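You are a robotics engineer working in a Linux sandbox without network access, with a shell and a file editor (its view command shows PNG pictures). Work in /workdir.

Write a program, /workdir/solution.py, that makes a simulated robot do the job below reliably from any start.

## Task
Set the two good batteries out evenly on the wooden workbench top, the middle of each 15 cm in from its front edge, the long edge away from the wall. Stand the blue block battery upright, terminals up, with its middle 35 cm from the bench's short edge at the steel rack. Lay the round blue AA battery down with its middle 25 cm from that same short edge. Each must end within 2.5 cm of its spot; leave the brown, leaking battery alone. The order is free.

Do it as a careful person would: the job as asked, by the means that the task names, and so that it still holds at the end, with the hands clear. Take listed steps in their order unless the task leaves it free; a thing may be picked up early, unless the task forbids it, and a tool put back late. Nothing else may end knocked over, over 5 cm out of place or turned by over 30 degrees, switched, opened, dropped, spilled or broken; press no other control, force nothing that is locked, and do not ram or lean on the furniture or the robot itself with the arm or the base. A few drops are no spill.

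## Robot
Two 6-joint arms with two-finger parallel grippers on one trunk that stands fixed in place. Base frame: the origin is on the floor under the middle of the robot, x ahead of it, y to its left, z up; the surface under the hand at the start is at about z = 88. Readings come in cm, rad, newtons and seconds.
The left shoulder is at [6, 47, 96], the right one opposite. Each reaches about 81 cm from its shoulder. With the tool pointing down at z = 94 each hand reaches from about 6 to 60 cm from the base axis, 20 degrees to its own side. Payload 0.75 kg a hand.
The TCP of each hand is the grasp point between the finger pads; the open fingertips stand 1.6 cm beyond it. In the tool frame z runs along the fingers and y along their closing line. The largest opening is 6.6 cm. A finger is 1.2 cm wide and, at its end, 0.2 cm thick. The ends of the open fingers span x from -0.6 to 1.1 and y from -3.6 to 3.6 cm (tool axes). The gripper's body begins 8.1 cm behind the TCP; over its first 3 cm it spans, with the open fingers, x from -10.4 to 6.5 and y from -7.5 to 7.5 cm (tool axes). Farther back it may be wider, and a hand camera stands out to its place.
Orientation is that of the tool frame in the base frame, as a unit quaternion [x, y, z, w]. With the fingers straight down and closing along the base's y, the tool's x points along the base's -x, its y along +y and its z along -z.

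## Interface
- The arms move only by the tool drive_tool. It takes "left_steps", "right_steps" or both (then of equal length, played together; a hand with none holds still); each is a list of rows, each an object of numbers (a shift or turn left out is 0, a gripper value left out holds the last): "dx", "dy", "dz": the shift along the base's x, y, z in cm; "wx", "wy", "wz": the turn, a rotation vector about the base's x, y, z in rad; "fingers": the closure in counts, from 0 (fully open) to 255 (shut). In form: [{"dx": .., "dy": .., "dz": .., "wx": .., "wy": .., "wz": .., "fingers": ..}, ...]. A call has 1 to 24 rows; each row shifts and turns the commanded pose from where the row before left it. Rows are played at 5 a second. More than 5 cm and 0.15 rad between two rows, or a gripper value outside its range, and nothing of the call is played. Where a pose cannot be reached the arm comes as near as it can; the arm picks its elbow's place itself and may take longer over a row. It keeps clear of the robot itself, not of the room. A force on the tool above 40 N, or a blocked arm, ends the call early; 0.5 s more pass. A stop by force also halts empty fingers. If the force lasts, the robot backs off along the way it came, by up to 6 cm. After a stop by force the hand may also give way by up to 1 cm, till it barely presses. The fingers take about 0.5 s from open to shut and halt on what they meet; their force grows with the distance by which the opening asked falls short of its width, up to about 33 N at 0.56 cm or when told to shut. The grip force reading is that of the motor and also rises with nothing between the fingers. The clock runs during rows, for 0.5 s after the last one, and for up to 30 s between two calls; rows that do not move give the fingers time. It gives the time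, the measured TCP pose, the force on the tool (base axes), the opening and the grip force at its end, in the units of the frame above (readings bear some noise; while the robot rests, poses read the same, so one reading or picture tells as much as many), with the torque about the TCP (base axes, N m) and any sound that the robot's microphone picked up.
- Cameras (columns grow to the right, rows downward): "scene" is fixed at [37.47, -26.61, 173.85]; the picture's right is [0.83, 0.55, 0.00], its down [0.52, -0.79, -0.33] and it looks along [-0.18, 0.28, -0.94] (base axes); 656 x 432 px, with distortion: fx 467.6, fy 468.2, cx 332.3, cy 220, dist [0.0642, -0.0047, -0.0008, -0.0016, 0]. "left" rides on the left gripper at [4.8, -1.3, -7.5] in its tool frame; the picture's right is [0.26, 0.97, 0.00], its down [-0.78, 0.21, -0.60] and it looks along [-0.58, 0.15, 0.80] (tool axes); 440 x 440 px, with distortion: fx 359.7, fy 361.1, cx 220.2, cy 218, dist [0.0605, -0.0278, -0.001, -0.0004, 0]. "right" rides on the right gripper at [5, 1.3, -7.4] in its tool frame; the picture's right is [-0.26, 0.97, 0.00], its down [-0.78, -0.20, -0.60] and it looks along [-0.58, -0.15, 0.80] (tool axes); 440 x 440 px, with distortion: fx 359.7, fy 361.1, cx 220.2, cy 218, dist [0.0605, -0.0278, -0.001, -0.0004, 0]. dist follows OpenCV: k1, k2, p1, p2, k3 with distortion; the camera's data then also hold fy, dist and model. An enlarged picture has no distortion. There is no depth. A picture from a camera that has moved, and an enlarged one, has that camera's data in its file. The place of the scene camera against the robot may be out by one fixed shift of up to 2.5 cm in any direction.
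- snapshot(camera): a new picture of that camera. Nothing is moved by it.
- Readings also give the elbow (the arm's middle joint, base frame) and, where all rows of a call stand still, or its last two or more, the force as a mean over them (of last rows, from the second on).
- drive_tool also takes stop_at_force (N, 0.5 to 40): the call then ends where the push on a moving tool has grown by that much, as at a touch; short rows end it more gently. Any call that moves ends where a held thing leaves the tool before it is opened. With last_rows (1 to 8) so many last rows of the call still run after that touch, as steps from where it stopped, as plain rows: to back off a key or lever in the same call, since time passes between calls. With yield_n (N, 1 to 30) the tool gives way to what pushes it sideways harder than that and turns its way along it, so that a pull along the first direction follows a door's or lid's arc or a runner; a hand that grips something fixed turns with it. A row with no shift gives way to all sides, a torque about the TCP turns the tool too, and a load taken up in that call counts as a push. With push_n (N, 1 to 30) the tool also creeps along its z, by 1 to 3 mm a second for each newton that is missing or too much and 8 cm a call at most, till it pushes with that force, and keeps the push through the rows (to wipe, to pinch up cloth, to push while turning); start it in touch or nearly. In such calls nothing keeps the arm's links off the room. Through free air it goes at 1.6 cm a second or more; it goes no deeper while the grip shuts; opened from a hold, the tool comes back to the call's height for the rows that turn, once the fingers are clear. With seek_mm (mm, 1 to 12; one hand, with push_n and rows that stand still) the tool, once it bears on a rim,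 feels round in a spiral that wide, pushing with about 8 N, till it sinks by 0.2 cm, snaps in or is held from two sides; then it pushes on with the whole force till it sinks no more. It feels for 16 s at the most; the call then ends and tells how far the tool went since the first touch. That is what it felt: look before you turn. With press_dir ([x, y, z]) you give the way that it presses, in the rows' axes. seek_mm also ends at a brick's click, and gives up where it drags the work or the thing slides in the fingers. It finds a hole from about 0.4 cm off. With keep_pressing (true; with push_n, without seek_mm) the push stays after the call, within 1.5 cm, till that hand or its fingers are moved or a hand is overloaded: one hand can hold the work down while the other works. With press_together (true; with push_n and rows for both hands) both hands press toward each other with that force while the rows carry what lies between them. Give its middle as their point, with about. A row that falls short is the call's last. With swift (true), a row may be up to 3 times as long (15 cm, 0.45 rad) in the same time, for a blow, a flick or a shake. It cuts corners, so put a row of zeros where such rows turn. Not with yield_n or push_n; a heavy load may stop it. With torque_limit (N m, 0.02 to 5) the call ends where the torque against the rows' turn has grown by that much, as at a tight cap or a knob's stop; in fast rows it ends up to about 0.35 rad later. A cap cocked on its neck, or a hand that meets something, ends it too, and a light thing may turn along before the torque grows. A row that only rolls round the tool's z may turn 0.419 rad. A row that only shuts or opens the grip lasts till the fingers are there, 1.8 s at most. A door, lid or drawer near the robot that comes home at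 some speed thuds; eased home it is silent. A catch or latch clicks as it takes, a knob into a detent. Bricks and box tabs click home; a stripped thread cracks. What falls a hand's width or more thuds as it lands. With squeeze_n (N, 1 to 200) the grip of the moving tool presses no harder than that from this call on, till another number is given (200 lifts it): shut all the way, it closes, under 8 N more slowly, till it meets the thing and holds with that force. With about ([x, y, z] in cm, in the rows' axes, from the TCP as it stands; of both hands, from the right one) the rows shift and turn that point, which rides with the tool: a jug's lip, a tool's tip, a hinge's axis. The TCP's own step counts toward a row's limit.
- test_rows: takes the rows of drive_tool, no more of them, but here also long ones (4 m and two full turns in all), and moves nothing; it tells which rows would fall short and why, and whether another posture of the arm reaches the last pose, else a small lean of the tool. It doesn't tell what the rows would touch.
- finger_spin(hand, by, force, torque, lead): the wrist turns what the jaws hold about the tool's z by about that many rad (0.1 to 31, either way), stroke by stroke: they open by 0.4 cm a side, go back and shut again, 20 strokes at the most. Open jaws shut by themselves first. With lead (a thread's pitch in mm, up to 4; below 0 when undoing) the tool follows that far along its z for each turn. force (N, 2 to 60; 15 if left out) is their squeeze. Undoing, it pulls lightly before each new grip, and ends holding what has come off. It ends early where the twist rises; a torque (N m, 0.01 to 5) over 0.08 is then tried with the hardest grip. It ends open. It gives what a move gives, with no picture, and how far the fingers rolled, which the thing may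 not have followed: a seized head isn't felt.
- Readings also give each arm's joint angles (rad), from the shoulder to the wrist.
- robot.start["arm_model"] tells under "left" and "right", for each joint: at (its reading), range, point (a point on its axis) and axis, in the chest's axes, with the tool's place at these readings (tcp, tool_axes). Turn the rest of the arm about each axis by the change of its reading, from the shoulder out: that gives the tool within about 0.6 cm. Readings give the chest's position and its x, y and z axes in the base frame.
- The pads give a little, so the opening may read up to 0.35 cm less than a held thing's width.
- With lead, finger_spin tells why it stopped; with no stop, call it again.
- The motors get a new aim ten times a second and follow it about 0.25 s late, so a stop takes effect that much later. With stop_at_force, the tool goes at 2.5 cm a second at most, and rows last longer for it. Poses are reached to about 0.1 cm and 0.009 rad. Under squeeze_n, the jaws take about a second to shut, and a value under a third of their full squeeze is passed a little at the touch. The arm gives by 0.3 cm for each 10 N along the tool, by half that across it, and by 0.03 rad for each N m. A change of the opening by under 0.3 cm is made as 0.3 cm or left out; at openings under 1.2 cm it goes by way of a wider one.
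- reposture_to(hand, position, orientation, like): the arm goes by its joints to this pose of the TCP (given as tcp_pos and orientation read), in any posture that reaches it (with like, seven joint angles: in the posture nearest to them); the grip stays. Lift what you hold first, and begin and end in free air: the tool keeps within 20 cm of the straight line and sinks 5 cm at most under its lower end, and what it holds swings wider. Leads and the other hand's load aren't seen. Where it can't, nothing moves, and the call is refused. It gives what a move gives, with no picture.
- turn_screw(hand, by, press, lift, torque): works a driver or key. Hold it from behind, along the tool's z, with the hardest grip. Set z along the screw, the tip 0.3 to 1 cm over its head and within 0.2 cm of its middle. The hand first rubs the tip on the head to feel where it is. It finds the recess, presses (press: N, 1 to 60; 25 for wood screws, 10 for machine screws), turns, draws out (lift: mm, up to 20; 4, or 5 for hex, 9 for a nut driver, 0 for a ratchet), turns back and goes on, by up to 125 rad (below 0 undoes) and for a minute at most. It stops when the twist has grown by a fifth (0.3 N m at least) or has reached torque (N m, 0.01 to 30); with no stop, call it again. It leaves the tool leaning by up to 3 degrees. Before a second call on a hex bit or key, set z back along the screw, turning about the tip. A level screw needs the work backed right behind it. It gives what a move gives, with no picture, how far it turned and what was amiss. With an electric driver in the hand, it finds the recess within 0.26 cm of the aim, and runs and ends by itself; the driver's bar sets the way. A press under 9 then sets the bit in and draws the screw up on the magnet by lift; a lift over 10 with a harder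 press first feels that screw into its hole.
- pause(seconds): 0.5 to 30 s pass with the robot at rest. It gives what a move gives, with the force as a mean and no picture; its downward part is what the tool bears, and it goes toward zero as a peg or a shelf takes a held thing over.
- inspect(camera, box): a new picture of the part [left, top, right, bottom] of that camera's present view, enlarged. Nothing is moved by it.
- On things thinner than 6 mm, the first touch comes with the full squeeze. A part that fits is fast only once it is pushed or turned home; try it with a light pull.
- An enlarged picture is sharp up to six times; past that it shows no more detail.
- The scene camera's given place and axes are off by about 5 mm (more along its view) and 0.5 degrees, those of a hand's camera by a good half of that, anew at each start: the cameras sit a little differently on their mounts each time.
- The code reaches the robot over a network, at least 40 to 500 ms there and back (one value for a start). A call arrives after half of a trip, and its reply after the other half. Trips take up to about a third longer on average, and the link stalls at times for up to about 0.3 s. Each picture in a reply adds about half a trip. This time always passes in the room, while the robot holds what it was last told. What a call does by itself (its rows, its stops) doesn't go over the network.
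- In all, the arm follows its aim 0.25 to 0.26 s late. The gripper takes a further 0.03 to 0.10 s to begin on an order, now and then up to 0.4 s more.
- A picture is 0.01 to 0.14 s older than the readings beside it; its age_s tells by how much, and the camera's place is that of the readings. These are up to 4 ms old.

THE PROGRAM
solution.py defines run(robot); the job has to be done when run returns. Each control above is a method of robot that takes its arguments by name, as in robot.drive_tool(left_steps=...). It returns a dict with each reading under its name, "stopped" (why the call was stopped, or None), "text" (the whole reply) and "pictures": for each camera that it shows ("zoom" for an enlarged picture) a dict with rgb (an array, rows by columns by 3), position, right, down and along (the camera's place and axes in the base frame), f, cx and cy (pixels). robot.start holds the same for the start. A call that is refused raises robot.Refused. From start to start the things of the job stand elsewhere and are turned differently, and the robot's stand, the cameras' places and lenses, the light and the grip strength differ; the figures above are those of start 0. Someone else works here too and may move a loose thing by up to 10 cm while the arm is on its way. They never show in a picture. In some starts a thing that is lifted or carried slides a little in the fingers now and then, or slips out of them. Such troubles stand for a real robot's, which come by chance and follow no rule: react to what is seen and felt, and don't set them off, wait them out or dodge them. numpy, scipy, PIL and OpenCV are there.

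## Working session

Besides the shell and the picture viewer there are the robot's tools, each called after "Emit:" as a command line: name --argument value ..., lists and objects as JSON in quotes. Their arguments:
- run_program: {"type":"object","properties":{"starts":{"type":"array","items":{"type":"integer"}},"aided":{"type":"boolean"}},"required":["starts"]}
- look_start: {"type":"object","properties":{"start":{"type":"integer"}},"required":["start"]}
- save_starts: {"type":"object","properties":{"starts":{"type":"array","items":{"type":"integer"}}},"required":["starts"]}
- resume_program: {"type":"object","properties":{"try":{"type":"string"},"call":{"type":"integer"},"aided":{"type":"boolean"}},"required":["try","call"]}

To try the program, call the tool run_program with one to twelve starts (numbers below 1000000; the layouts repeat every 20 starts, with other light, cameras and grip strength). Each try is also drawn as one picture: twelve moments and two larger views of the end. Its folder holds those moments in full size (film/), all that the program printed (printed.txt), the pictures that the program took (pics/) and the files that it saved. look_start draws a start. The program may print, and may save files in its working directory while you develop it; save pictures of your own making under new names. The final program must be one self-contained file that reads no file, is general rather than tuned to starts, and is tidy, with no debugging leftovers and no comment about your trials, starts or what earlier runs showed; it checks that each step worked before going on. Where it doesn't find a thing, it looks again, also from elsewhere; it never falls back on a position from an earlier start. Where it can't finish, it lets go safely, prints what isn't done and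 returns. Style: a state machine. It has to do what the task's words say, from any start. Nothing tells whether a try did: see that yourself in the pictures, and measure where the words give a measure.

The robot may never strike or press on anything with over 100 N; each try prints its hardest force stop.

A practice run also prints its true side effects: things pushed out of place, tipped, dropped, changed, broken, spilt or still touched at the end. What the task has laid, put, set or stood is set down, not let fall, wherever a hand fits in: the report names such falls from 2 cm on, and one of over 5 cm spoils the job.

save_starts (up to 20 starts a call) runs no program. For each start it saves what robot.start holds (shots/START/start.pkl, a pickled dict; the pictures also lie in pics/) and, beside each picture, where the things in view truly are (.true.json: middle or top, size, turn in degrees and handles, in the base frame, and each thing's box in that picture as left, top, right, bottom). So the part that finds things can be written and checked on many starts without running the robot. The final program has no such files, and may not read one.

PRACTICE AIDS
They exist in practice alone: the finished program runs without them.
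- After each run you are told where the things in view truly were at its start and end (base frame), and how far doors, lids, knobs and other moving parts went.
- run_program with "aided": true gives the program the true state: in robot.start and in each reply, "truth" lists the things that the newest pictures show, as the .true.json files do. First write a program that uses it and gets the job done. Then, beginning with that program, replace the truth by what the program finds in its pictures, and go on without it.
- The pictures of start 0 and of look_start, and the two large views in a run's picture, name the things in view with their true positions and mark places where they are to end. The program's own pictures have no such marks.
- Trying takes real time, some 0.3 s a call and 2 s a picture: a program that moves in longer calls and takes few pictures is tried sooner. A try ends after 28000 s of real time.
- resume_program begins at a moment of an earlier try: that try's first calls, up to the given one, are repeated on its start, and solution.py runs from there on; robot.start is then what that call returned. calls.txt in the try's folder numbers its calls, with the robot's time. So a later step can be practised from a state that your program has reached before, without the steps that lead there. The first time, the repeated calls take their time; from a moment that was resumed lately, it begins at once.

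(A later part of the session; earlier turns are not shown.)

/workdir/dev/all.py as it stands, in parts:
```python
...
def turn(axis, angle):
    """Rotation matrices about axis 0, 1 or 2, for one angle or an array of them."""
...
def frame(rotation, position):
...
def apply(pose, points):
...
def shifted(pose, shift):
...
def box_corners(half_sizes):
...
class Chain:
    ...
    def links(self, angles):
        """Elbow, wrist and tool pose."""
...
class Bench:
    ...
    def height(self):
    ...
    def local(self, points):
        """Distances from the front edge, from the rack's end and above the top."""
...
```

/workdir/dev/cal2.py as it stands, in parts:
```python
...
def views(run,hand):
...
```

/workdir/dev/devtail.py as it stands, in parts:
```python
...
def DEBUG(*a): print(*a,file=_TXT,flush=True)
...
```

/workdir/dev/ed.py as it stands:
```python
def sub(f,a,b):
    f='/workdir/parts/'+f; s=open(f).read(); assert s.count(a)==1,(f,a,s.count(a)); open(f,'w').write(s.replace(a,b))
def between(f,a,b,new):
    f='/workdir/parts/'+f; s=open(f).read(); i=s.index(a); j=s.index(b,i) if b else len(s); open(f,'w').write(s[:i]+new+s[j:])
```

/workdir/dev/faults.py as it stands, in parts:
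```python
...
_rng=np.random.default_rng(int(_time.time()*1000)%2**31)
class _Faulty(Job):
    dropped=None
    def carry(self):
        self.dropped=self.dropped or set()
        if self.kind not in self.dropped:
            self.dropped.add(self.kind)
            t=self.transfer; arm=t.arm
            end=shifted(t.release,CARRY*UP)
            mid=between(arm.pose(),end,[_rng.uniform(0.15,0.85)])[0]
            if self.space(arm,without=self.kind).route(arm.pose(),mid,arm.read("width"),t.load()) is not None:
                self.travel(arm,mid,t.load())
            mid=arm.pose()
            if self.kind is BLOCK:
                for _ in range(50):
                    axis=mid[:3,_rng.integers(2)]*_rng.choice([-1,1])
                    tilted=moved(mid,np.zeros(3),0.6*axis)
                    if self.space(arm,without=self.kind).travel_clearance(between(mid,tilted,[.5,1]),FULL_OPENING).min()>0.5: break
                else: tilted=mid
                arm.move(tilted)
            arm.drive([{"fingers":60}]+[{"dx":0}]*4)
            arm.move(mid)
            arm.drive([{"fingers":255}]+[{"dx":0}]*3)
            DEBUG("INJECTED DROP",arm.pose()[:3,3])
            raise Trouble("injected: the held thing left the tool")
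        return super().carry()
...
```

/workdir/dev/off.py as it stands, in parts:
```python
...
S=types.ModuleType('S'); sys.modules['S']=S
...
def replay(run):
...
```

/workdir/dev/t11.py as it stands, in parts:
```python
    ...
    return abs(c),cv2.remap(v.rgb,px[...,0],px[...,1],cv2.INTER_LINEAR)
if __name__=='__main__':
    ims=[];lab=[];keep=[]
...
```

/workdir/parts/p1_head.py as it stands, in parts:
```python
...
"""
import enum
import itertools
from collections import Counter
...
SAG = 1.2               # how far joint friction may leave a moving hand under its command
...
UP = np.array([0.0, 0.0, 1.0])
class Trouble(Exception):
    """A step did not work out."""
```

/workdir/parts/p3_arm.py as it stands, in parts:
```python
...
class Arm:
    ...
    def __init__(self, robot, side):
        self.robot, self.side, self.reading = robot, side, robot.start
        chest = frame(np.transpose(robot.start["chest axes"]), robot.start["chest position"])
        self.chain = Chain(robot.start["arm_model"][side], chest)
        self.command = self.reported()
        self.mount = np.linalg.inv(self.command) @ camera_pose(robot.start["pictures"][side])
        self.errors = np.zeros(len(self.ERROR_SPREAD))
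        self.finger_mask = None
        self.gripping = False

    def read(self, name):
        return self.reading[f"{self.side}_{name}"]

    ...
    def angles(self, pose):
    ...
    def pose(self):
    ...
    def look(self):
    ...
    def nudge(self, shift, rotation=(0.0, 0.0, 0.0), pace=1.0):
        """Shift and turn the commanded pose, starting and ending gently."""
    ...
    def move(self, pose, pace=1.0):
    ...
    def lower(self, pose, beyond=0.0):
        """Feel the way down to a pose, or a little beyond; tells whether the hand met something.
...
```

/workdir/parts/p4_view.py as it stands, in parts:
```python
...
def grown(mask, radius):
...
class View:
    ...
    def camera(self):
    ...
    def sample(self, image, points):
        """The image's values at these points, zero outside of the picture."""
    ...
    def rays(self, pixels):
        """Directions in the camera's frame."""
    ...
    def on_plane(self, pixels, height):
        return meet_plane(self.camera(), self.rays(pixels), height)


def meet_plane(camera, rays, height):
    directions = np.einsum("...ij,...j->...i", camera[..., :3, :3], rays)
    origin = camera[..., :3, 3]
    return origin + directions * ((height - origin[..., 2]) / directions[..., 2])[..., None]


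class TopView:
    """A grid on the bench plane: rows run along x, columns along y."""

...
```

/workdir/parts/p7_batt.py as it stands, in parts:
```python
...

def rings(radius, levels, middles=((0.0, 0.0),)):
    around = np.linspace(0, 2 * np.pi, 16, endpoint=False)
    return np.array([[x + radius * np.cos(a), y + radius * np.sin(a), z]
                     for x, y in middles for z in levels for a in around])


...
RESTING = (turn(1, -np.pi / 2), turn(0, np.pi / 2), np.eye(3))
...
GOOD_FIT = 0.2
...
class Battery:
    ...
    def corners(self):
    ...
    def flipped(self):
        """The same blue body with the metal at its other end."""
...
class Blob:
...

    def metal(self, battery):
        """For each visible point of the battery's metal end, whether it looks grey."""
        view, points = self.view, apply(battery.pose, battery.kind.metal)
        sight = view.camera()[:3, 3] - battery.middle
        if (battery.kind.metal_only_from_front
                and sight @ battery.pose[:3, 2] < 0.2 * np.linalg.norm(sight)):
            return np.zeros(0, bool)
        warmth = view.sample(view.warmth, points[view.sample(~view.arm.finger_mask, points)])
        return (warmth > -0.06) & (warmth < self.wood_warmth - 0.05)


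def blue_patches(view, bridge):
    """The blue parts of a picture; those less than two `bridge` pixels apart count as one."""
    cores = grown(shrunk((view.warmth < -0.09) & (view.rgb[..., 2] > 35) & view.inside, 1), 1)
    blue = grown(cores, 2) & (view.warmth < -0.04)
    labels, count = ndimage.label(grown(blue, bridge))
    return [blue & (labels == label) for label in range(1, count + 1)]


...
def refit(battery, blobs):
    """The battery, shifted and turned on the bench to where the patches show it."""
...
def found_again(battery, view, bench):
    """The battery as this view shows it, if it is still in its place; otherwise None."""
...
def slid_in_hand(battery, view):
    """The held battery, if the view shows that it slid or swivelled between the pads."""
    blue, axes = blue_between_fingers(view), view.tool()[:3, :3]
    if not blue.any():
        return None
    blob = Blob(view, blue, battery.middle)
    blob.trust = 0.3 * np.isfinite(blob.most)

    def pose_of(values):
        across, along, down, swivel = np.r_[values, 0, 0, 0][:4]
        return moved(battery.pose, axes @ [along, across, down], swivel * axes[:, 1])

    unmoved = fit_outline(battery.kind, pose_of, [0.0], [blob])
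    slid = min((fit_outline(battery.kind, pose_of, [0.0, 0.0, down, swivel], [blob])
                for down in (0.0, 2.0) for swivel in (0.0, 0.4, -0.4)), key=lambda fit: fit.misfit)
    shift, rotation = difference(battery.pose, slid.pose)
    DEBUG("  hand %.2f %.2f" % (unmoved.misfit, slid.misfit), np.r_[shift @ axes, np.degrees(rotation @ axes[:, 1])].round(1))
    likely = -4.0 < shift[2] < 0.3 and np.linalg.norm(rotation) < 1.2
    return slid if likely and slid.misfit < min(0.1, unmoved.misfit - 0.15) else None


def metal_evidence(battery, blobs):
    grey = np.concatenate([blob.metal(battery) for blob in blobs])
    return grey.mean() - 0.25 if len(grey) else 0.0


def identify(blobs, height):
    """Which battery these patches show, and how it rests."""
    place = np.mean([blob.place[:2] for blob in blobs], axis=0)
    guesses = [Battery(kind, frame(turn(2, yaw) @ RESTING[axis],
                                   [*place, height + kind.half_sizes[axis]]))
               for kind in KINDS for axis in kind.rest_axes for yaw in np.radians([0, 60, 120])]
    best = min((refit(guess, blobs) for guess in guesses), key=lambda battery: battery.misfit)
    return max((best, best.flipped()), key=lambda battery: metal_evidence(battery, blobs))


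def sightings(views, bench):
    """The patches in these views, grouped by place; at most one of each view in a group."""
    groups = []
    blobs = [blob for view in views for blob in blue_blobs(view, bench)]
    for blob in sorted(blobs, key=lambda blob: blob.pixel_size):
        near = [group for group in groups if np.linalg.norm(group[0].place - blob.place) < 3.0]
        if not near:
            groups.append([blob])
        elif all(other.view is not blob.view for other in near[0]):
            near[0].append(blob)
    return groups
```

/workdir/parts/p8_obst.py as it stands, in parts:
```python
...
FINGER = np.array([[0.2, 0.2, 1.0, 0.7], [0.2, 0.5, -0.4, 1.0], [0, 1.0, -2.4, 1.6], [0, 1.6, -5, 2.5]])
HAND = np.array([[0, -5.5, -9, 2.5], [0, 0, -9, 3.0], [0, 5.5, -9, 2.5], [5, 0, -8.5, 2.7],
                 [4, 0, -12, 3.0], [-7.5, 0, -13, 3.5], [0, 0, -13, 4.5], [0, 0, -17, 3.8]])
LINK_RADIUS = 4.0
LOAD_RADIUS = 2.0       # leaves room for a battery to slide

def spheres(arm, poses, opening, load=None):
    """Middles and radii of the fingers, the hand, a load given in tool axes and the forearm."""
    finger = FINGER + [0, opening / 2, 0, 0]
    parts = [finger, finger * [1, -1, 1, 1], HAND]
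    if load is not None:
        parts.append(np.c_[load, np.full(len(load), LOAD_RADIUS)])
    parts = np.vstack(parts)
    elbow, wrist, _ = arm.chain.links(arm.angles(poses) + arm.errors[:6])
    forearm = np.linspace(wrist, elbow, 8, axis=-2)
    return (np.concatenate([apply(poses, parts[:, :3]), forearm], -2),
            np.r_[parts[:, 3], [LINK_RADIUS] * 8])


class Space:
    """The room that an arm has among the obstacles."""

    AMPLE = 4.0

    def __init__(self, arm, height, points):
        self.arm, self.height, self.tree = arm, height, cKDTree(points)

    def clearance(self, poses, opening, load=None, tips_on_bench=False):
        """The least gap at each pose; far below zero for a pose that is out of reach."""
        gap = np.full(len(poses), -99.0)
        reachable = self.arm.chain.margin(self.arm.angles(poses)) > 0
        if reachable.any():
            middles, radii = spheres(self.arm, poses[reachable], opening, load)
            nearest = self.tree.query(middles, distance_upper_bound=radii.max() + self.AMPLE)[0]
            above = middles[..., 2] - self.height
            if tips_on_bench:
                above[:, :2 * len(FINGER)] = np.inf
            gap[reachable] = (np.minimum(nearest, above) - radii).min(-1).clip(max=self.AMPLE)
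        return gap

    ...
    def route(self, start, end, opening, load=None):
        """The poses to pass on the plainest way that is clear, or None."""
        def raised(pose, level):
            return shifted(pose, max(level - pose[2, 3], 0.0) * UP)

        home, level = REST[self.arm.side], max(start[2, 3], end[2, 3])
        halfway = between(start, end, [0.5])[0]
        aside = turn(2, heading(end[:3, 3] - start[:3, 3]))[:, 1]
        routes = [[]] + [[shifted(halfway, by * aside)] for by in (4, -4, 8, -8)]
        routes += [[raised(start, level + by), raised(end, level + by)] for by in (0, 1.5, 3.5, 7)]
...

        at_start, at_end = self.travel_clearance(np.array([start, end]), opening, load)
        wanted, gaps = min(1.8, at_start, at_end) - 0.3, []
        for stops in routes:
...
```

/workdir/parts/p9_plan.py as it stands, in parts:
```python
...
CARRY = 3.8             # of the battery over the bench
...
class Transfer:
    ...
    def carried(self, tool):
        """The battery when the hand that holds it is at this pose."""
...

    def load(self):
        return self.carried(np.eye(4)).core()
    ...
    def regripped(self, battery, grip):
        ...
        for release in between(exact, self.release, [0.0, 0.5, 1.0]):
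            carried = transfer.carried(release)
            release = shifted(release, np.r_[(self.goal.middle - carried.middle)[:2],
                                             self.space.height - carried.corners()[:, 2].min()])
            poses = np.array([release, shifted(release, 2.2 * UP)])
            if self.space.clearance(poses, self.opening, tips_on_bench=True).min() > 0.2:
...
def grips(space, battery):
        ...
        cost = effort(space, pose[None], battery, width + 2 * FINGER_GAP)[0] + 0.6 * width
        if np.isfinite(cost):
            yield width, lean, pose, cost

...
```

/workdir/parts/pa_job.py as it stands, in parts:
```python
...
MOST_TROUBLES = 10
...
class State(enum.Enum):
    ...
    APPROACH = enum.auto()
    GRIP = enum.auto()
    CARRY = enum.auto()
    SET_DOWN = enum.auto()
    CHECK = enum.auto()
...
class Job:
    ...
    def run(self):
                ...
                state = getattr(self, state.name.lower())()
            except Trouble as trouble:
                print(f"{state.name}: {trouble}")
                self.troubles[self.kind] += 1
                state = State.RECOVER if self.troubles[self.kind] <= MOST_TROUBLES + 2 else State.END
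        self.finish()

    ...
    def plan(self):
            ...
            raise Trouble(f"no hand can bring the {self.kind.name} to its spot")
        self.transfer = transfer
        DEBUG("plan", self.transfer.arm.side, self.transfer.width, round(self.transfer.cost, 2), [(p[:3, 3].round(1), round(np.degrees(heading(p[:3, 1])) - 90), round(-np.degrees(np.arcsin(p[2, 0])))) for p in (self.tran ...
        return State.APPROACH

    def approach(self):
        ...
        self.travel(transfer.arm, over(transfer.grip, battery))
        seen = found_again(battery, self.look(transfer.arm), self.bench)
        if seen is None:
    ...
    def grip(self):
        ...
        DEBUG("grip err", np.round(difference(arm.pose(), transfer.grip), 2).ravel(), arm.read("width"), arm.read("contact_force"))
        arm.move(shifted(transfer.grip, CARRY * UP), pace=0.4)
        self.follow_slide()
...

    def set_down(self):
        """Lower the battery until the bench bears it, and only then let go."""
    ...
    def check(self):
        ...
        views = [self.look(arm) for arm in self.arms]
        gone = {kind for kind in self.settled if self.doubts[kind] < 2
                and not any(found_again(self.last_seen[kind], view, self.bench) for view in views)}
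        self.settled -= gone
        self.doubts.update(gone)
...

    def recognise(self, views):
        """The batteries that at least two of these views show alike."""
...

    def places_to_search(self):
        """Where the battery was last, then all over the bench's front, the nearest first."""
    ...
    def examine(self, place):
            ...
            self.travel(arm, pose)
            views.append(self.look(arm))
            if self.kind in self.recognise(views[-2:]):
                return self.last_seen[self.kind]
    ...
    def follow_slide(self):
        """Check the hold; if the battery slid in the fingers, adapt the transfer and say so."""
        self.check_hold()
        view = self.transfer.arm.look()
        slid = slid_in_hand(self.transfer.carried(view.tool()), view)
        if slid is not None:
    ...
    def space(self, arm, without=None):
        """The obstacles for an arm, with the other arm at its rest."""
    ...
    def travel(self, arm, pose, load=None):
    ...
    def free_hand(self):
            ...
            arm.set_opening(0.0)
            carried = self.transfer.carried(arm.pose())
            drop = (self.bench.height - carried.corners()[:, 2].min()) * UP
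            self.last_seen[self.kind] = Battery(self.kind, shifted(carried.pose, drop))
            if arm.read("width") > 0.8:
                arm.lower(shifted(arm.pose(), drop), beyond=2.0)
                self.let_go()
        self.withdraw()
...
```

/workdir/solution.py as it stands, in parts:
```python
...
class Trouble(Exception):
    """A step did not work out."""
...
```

View /workdir/dev/t.png

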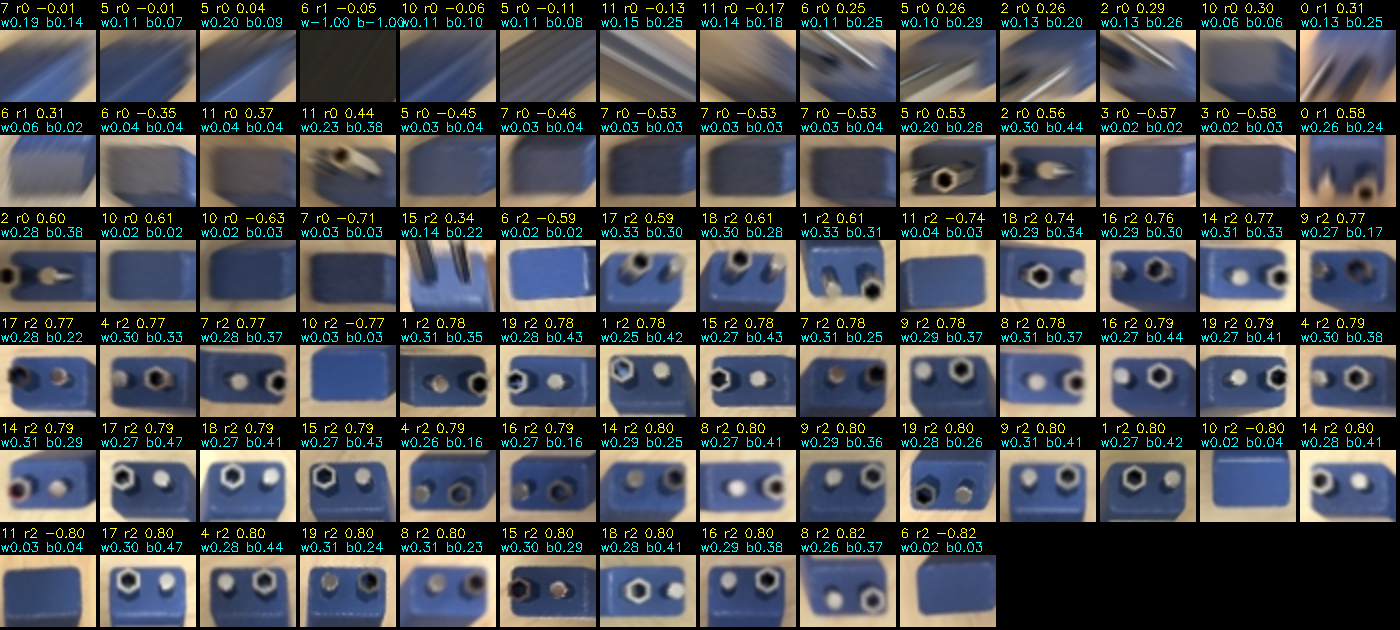

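```bash
cd /workdir/dev && cp -r ../parts ../parts_v9 && cat > e1.py <<'EOF'
from ed import *
sub('p1_head.py','import enum\n','import copy\nimport enum\n')
sub('p1_head.py','''    """A step did not work out."""
''','''    """A step did not work out."""


# Besides Trouble, what the reckoning on an odd picture may raise.
FAULTS = (Trouble, ArithmeticError, LookupError, ValueError, cv2.error)
''')
sub('p3_arm.py','''        self.gripping = False

    def read''','''        self.gripping = False
        self.tried_grips = []

    def read''')
sub('p4_view.py','''        return meet_plane(self.camera(), self.rays(pixels), height)
''','''        return meet_plane(self.camera(), self.rays(pixels), height)

    def without(self, corners):
        """This view with the outline of a box blanked out."""
        pixels, outline = self.pixels(corners), np.zeros(self.inside.shape, np.uint8)
        if (pixels != -1.0).all():
            cv2.fillConvexPoly(outline, cv2.convexHull(np.rint(pixels).astype(np.int32)), 1)
        view = copy.copy(self)
        view.inside = self.inside & ~grown(outline, 5)
        return view
''')
between('p7_batt.py','def rings(','KINDS = ','''def rings(radius, levels):
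    around = np.linspace(0, 2 * np.pi, 16, endpoint=False)
    return np.array([[radius * np.cos(a), radius * np.sin(a), z] for z in levels for a in around])


@dataclass(frozen=True, eq=False)
class Kind:
    """A battery type. Its z axis runs along it, to the terminals or the metal cap."""

    name: str
    half_sizes: np.ndarray
    blue_body: np.ndarray
    metal_end: np.ndarray
    rest_axes: tuple
    stands: bool


AA = Kind("AA battery", half_sizes=np.array([0.72, 0.72, 2.5]),
          blue_body=rings(0.68, (-2.5, 1.17)), metal_end=rings(0.3, (1.6, 2.1)),
          rest_axes=(0, 2), stands=False)
BLOCK = Kind("block battery", half_sizes=np.array([1.3, 0.88, 2.4]),
             blue_body=box_corners([1.23, 0.8, 2.16]) - 0.12 * UP,
             metal_end=np.mgrid[-0.9:0.9:13j, -0.45:0.45:7j, 2.08:2.08:1j].reshape(3, -1).T,
             rest_axes=(0, 1, 2), stands=True)
''')
between('p7_batt.py','    def metal(self','def blue_patches','''    def metal_evidence(self, battery):
        """How much speaks for the metal being at this end; zero where the end is out of sight."""
        view, points = self.view, apply(battery.pose, battery.kind.metal_end)
        visible = view.sample(~view.arm.finger_mask, points)
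        if visible.mean() < 0.7:
            return 0.0
        warmth, brightness = (view.sample(image, points[visible])
                              for image in (view.warmth, view.brightness))
        if battery.kind is AA:      # its cap is grey
            return np.mean((warmth > -0.06) & (warmth < self.wood_warmth - 0.05)) - 0.25
        sight = view.camera()[:3, 3] - battery.middle
        if sight @ battery.pose[:3, 2] < 0.25 * np.linalg.norm(sight):
            return 0.0
        contrast = np.ptp(np.percentile([warmth, brightness], [10, 90], axis=1), axis=0).sum()
        return contrast - 0.22      # terminals stand out, the foot is plain


''')
between('p7_batt.py','def metal_evidence(battery, blobs)','def sightings','''def identify(blobs, height):
    """Which battery these patches show and how it rests, or None if they leave it open."""
    place = np.mean([blob.place[:2] for blob in blobs], axis=0)
    guesses = [Battery(kind, frame(turn(2, yaw) @ RESTING[axis],
                                   [*place, height + kind.half_sizes[axis]]))
               for kind in KINDS for axis in kind.rest_axes for yaw in np.radians([0, 60, 120])]
    best = min((refit(guess, blobs) for guess in guesses), key=lambda battery: battery.misfit)
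    lead = sum(blob.metal_evidence(best) - blob.metal_evidence(best.flipped()) for blob in blobs)
    DEBUG("  ident", best.kind.name[:2], best.rest_axis, "misfit %.2f lead %.2f" % (best.misfit, lead))
    if best.misfit > GOOD_FIT or abs(lead) < 0.04:
        return None
    return best if lead > 0 else best.flipped()


''')
sub('p7_batt.py','np.linalg.norm(rotation) < 1.2','np.linalg.norm(rotation) < 0.7')
sub('p8_obst.py','''            above = middles[..., 2] - self.height
''','''            above = middles[..., 2] - self.height
            if load is not None:
                above[:, -len(load):] += LOAD_RADIUS
''')
between('p8_obst.py','def spheres(','class Space','''def spheres(arm, poses, opening, load=None):
    """Middles and radii of the fingers, the hand, the forearm and a load given in tool axes."""
    finger = FINGER + [0, opening / 2, 0, 0]
    hand = np.r_[finger, finger * [1, -1, 1, 1], HAND]
    load = np.zeros((0, 3)) if load is None else load
    elbow, wrist, _ = arm.chain.links(arm.angles(poses) + arm.errors[:6])
    forearm = np.linspace(wrist, elbow, 8, axis=-2)
    return (np.concatenate([apply(poses, hand[:, :3]), forearm, apply(poses, load)], -2),
            np.r_[hand[:, 3], [LINK_RADIUS] * 8, [LOAD_RADIUS] * len(load)])


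''')
sub('p8_obst.py','''        wanted, gaps = min(1.8, at_start, at_end) - 0.3, []''','''        wanted, gaps = min(1.8 if load is None else 0.8, at_start, at_end) - 0.3, []''')
sub('p8_obst.py','for by in (4, -4, 8, -8)]','for by in (4, -4, 8, -8, 13, -13)]')
sub('p9_plan.py','''        if np.isfinite(cost):
            yield width, lean, pose, cost''','''        repeats = sum((np.abs(pose - tried) < [0.1, 0.1, 0.1, 1.0]).all()
                      for tried in space.arm.tried_grips)
        if np.isfinite(cost):
            yield width, lean, pose, cost + 2.0 * repeats''')
sub('p9_plan.py','''    def load(self):''','''    def height(self, tool):
        """Of the battery over the bench, when the hand that holds it is at this pose."""
        return self.carried(tool).corners()[:, 2].min() - self.space.height

    def load(self):''')
sub('p9_plan.py','''            carried = transfer.carried(release)
            release = shifted(release, np.r_[(self.goal.middle - carried.middle)[:2],
                                             self.space.height - carried.corners()[:, 2].min()])
''','''            miss = self.goal.middle - transfer.carried(release).middle
            release = shifted(release, np.r_[miss[:2], -transfer.height(release)])
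''')
J='pa_job.py'
sub(J,'    GRIP = enum.auto()\n','    GRIP = enum.auto()\n    LIFT = enum.auto()\n')
sub(J,'''            except Trouble as trouble:
                print(f"{state.name}: {trouble}")
                self.troubles[self.kind] += 1
                state = State.RECOVER if self.troubles[self.kind] <= MOST_TROUBLES + 2 else State.END
''','''            except FAULTS as trouble:
                DEBUG(not isinstance(trouble, Trouble) and _tb.format_exc())
                print(f"{state.name}: {trouble}")
                self.troubles[self.kind] += 1
                hopeless = state is State.RECOVER and self.troubles[self.kind] > MOST_TROUBLES
                state = State.END if hopeless else State.RECOVER
''')
sub(J,'''        except Trouble as trouble:
            print(f"The hands''','''        except FAULTS as trouble:
            print(f"The hands''')
sub(J,'''        self.transfer = transfer
        DEBUG("plan"''','''        self.transfer = transfer
        transfer.arm.tried_grips.append(transfer.grip)
        DEBUG("plan"''')
sub(J,'found_again(battery, self.look(transfer.arm), self.bench)','found_again(battery, self.only(self.kind, self.look(transfer.arm)), self.bench)')
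between(J,'''        arm.move(shifted(transfer.grip, CARRY * UP), pace=0.4)''','''    def set_down''','''        return State.LIFT

    def lift(self):
        """Raise the battery only a little, so that a slip means a short fall."""
        arm = self.transfer.arm
        arm.move(shifted(self.transfer.grip, CARRY * UP), pace=0.4)
        self.follow_slide()
        for _ in range(2):
            lack = CARRY - SAG - self.transfer.height(arm.pose())
            if lack > 0.4:
                arm.nudge(lack * UP, pace=0.4)
        return State.CARRY

    def carry(self):
        transfer, arm = self.transfer, self.transfer.arm
        DEBUG("  lifted %.2f" % transfer.height(arm.pose()))
        self.travel(arm, shifted(transfer.release, CARRY * UP), transfer.load())
        DEBUG("  arrived %.2f" % transfer.height(arm.pose()))
        self.follow_slide()
        return State.SET_DOWN

''')
sub(J,'''        gone = {kind for kind in self.settled if self.doubts[kind] < 2
                and not any(found_again(self.last_seen[kind], view, self.bench) for view in views)}
''','''        gone = {kind for kind in self.settled if self.doubts[kind] < 2 and not any(
            found_again(self.last_seen[kind], self.only(kind, view), self.bench) for view in views)}
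''')
between(J,'    def recognise','    def places_to_search','''    def only(self, kind, view):
        """The view without the other battery, once that is in its place."""
        for other in self.settled - {kind}:
            view = view.without(self.last_seen[other].corners())
        return view

    def recognise(self, views):
        """The batteries that at least two of these views show alike."""
        groups = [blobs[:4] for blobs in sightings(views, self.bench) if len(blobs) >= 2]
        batteries = list(filter(None, (identify(blobs, self.bench.height) for blobs in groups)))
        DEBUG("  seen", [(b.kind.name[:2], b.rest_axis, round(b.misfit, 2), self.bench.local(b.middle)[:2].round(2), b.pose[:3, 2].round(1)) for b in batteries])
        seen = {battery.kind: battery for battery in sorted(batteries, key=lambda b: -b.misfit)
                if battery.kind not in self.settled}
        self.last_seen.update(seen)
        return seen

''')
sub(J,'            views.append(self.look(arm))\n','            views.append(self.only(self.kind, self.look(arm)))\n')
sub(J,'        view = self.transfer.arm.look()\n','        view = self.only(self.kind, self.transfer.arm.look())\n')
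sub(J,'''            carried = self.transfer.carried(arm.pose())
            drop = (self.bench.height - carried.corners()[:, 2].min()) * UP
            self.last_seen[self.kind] = Battery(self.kind, shifted(carried.pose, drop))
            if arm.read("width") > 0.8:
                arm.lower(shifted(arm.pose(), drop), beyond=2.0)
''','''            below = shifted(arm.pose(), -self.transfer.height(arm.pose()) * UP)
            self.last_seen[self.kind] = self.transfer.carried(below)
            if arm.read("width") > 0.8:
                arm.lower(below, beyond=2.0)
''')
EOF
python e1.py && cat > t13.py <<'EOF'
from off import *
out=[]
S.DEBUG=lambda *a: out.append(a) if a and a[0]=='  ident' else None
from multiprocessing import Pool
def one(run):
    job,L,view,txt=replay(run); res=[]; pics=[]; state=None
    for l in txt.split('\n'):
        if l.startswith('STATE'): state=l; pics=[]
        elif l.startswith('  pic'): pics.append(int(l.split()[1]))
        elif l.startswith('  seen') and len(pics)>=2:
            vs=[view(i) for i in (pics if 'SURVEY' in state else pics[-2:])]
            for g in S.sightings(vs,job.bench):
                if len(g)>=2:
                    b=S.identify(g[:4],job.bench.height); a=out[-1]
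                    res.append((run,pics[-1],'SURVEY' in state,a[1],a[2],float(a[3].split()[1]),abs(float(a[3].split()[3])),None if b is None else b.pose[:3,2].round(1),None if b is None else job.bench.local(b.middle)[:2].round(1)))
    return res
if __name__=='__main__':
    runs=[d.split('/')[-1] for p in ('009','010') for d in sorted(glob.glob(f'/workdir/runs/{p}_start*'))]
    R=sum(Pool(4).map(one,runs),[])
    for k in('AA','bl'):
        for sv in(True,False):
            v=sorted(r[6] for r in R if r[3]==k and r[2]==sv and r[5]<.2); print(k,sv,len(v),v[:8],v[-1])
    for r in R:
        if r[7] is None or (r[3]=='bl' and r[7][2]<.9 and not(r[0].endswith('10') and r[1]>204)): print(*r)
EOF
OMP_NUM_THREADS=1 python t13.py
```

```text
AA True 18 [1.56, 1.66, 1.69, 2.03, 2.28, 2.31, 2.47, 2.5] 3.25
AA False 78 [0.09, 0.44, 0.47, 0.53, 0.53, 0.56, 0.62, 0.66] 1.72
bl True 19 [0.62, 0.78, 0.78, 0.79, 0.86, 1.0, 1.13, 1.14] 1.91
bl False 61 [0.13, 0.14, 0.15, 0.16, 0.17, 0.26, 0.27, 0.27] 0.99
009_start15 115 False bl 2 1.19 1.83 None None
009_start18 119 False bl 2 0.97 1.18 None None
010_start0 139 False bl 1 0.03 0.44 [-1.  -0.2 -0. ] [17.3 43.6]
010_start10 135 False bl 0 0.04 0.17 [ 0.9  0.4 -0. ] [17.7 46. ]
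010_start10 167 False bl 0 0.04 0.27 [ 0.9  0.5 -0. ] [ 9.  49.9]
010_start10 203 False bl 2 0.13 0.33 [ 0. -0. -1.] [15.3 34.7]
010_start11 140 False bl 0 0.05 0.14 [ 0.2  1.  -0. ] [12.2 43.2]
010_start11 181 False bl 2 0.12 0.31 [-0. -0. -1.] [15.7 35.2]
010_start11 218 False bl 0 0.04 0.39 [-0.7 -0.7  0. ] [ 9.4 50.2]
010_start2 140 False bl 0 0.02 0.62 [-0.4  0.9  0. ] [ 9.1 44.1]
010_start2 172 False bl 0 0.04 0.61 [-1.   0.3  0. ] [ 8.9 50.1]
010_start3 135 False bl 0 0.04 0.36 [ 0.3 -0.9  0. ] [14.5 47.6]
010_start5 44 True bl 1 0.16 0.62 [-0.6 -0.8 -0. ] [20.8 53.3]
010_start5 134 False bl 0 0.03 0.16 [-0.3  0.9  0. ] [14.2 42.7]
010_start5 166 False bl 0 0.05 0.26 [ 0.5  0.9 -0. ] [ 9.  34.9]
010_start5 188 False bl 0 0.04 0.15 [ 0.8  0.6 -0. ] [10.8 34.8]
010_start6 137 False bl 1 0.04 0.13 [0.3 0.9 0. ] [21.9 55.6]
010_start6 170 False bl 2 0.21 0.29 None None
010_start6 173 False bl 2 0.16 0.29 [ 0.  0. -1.] [15.4 34.7]
010_start6 208 False bl 0 0.04 0.27 [-0.7 -0.8  0. ] [ 9. 50.]
010_start7 144 False bl 0 0.03 0.32 [ 0.8 -0.6 -0. ] [20.6 39.9]
010_start7 179 False bl 0 0.04 0.31 [ 0.3 -1.   0. ] [ 9.  35.3]
```

```bash
cd /workdir/dev && cat > e2.py <<'EOF'
from ed import *
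sub('p7_batt.py','''    DEBUG("  ident", best.kind.name[:2], best.rest_axis, "misfit %.2f lead %.2f" % (best.misfit, lead))
    if best.misfit > GOOD_FIT or abs(lead) < 0.04:
        return None
    return best if lead > 0 else best.flipped()
''','''    if lead < 0:
        best = refit(best.flipped(), blobs)
    DEBUG("  ident", best.kind.name[:2], best.rest_axis, "misfit %.2f lead %.2f" % (best.misfit, lead))
    return best if best.misfit < GOOD_FIT and abs(lead) > 0.04 else None
''')
EOF
python e2.py && python - <<'EOF'
s=open('faults.py').read()
s=s.replace('''    dropped=None
''','''    dropped=None
    extra=_rng.integers(4)
    def recognise(self,views):
        seen=super().recognise(views)
        if len(views)>5:
            if self.extra==0 and not self.troubles[None]:
                self.bench=None; raise Trouble("injected: survey failed")
            if self.extra==1: print("injected: nothing known"); self.last_seen.clear()
            if self.extra==2:
                print("injected: stale places")
                for k,b in self.last_seen.items():
                    a=_rng.uniform(0,6.28); self.last_seen[k]=Battery(k,shifted(b.pose,10*np.array([np.cos(a),np.sin(a),0])))
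        return seen
''')
s=s.replace('''            mid=arm.pose()
''','''            mid=arm.pose()
            if self.extra==3 and self.kind is AA: raise Trouble("injected: stop while holding")
''')
open('faults.py','w').write(s)
EOF
cd /workdir; cat parts/p*.py dev/devtail.py dev/faults.py > solution.py; python -c "import ast;ast.parse(open('solution.py').read())"; python -m pyflakes solution.py
```

```text
python3.13: No module named pyflakes
```

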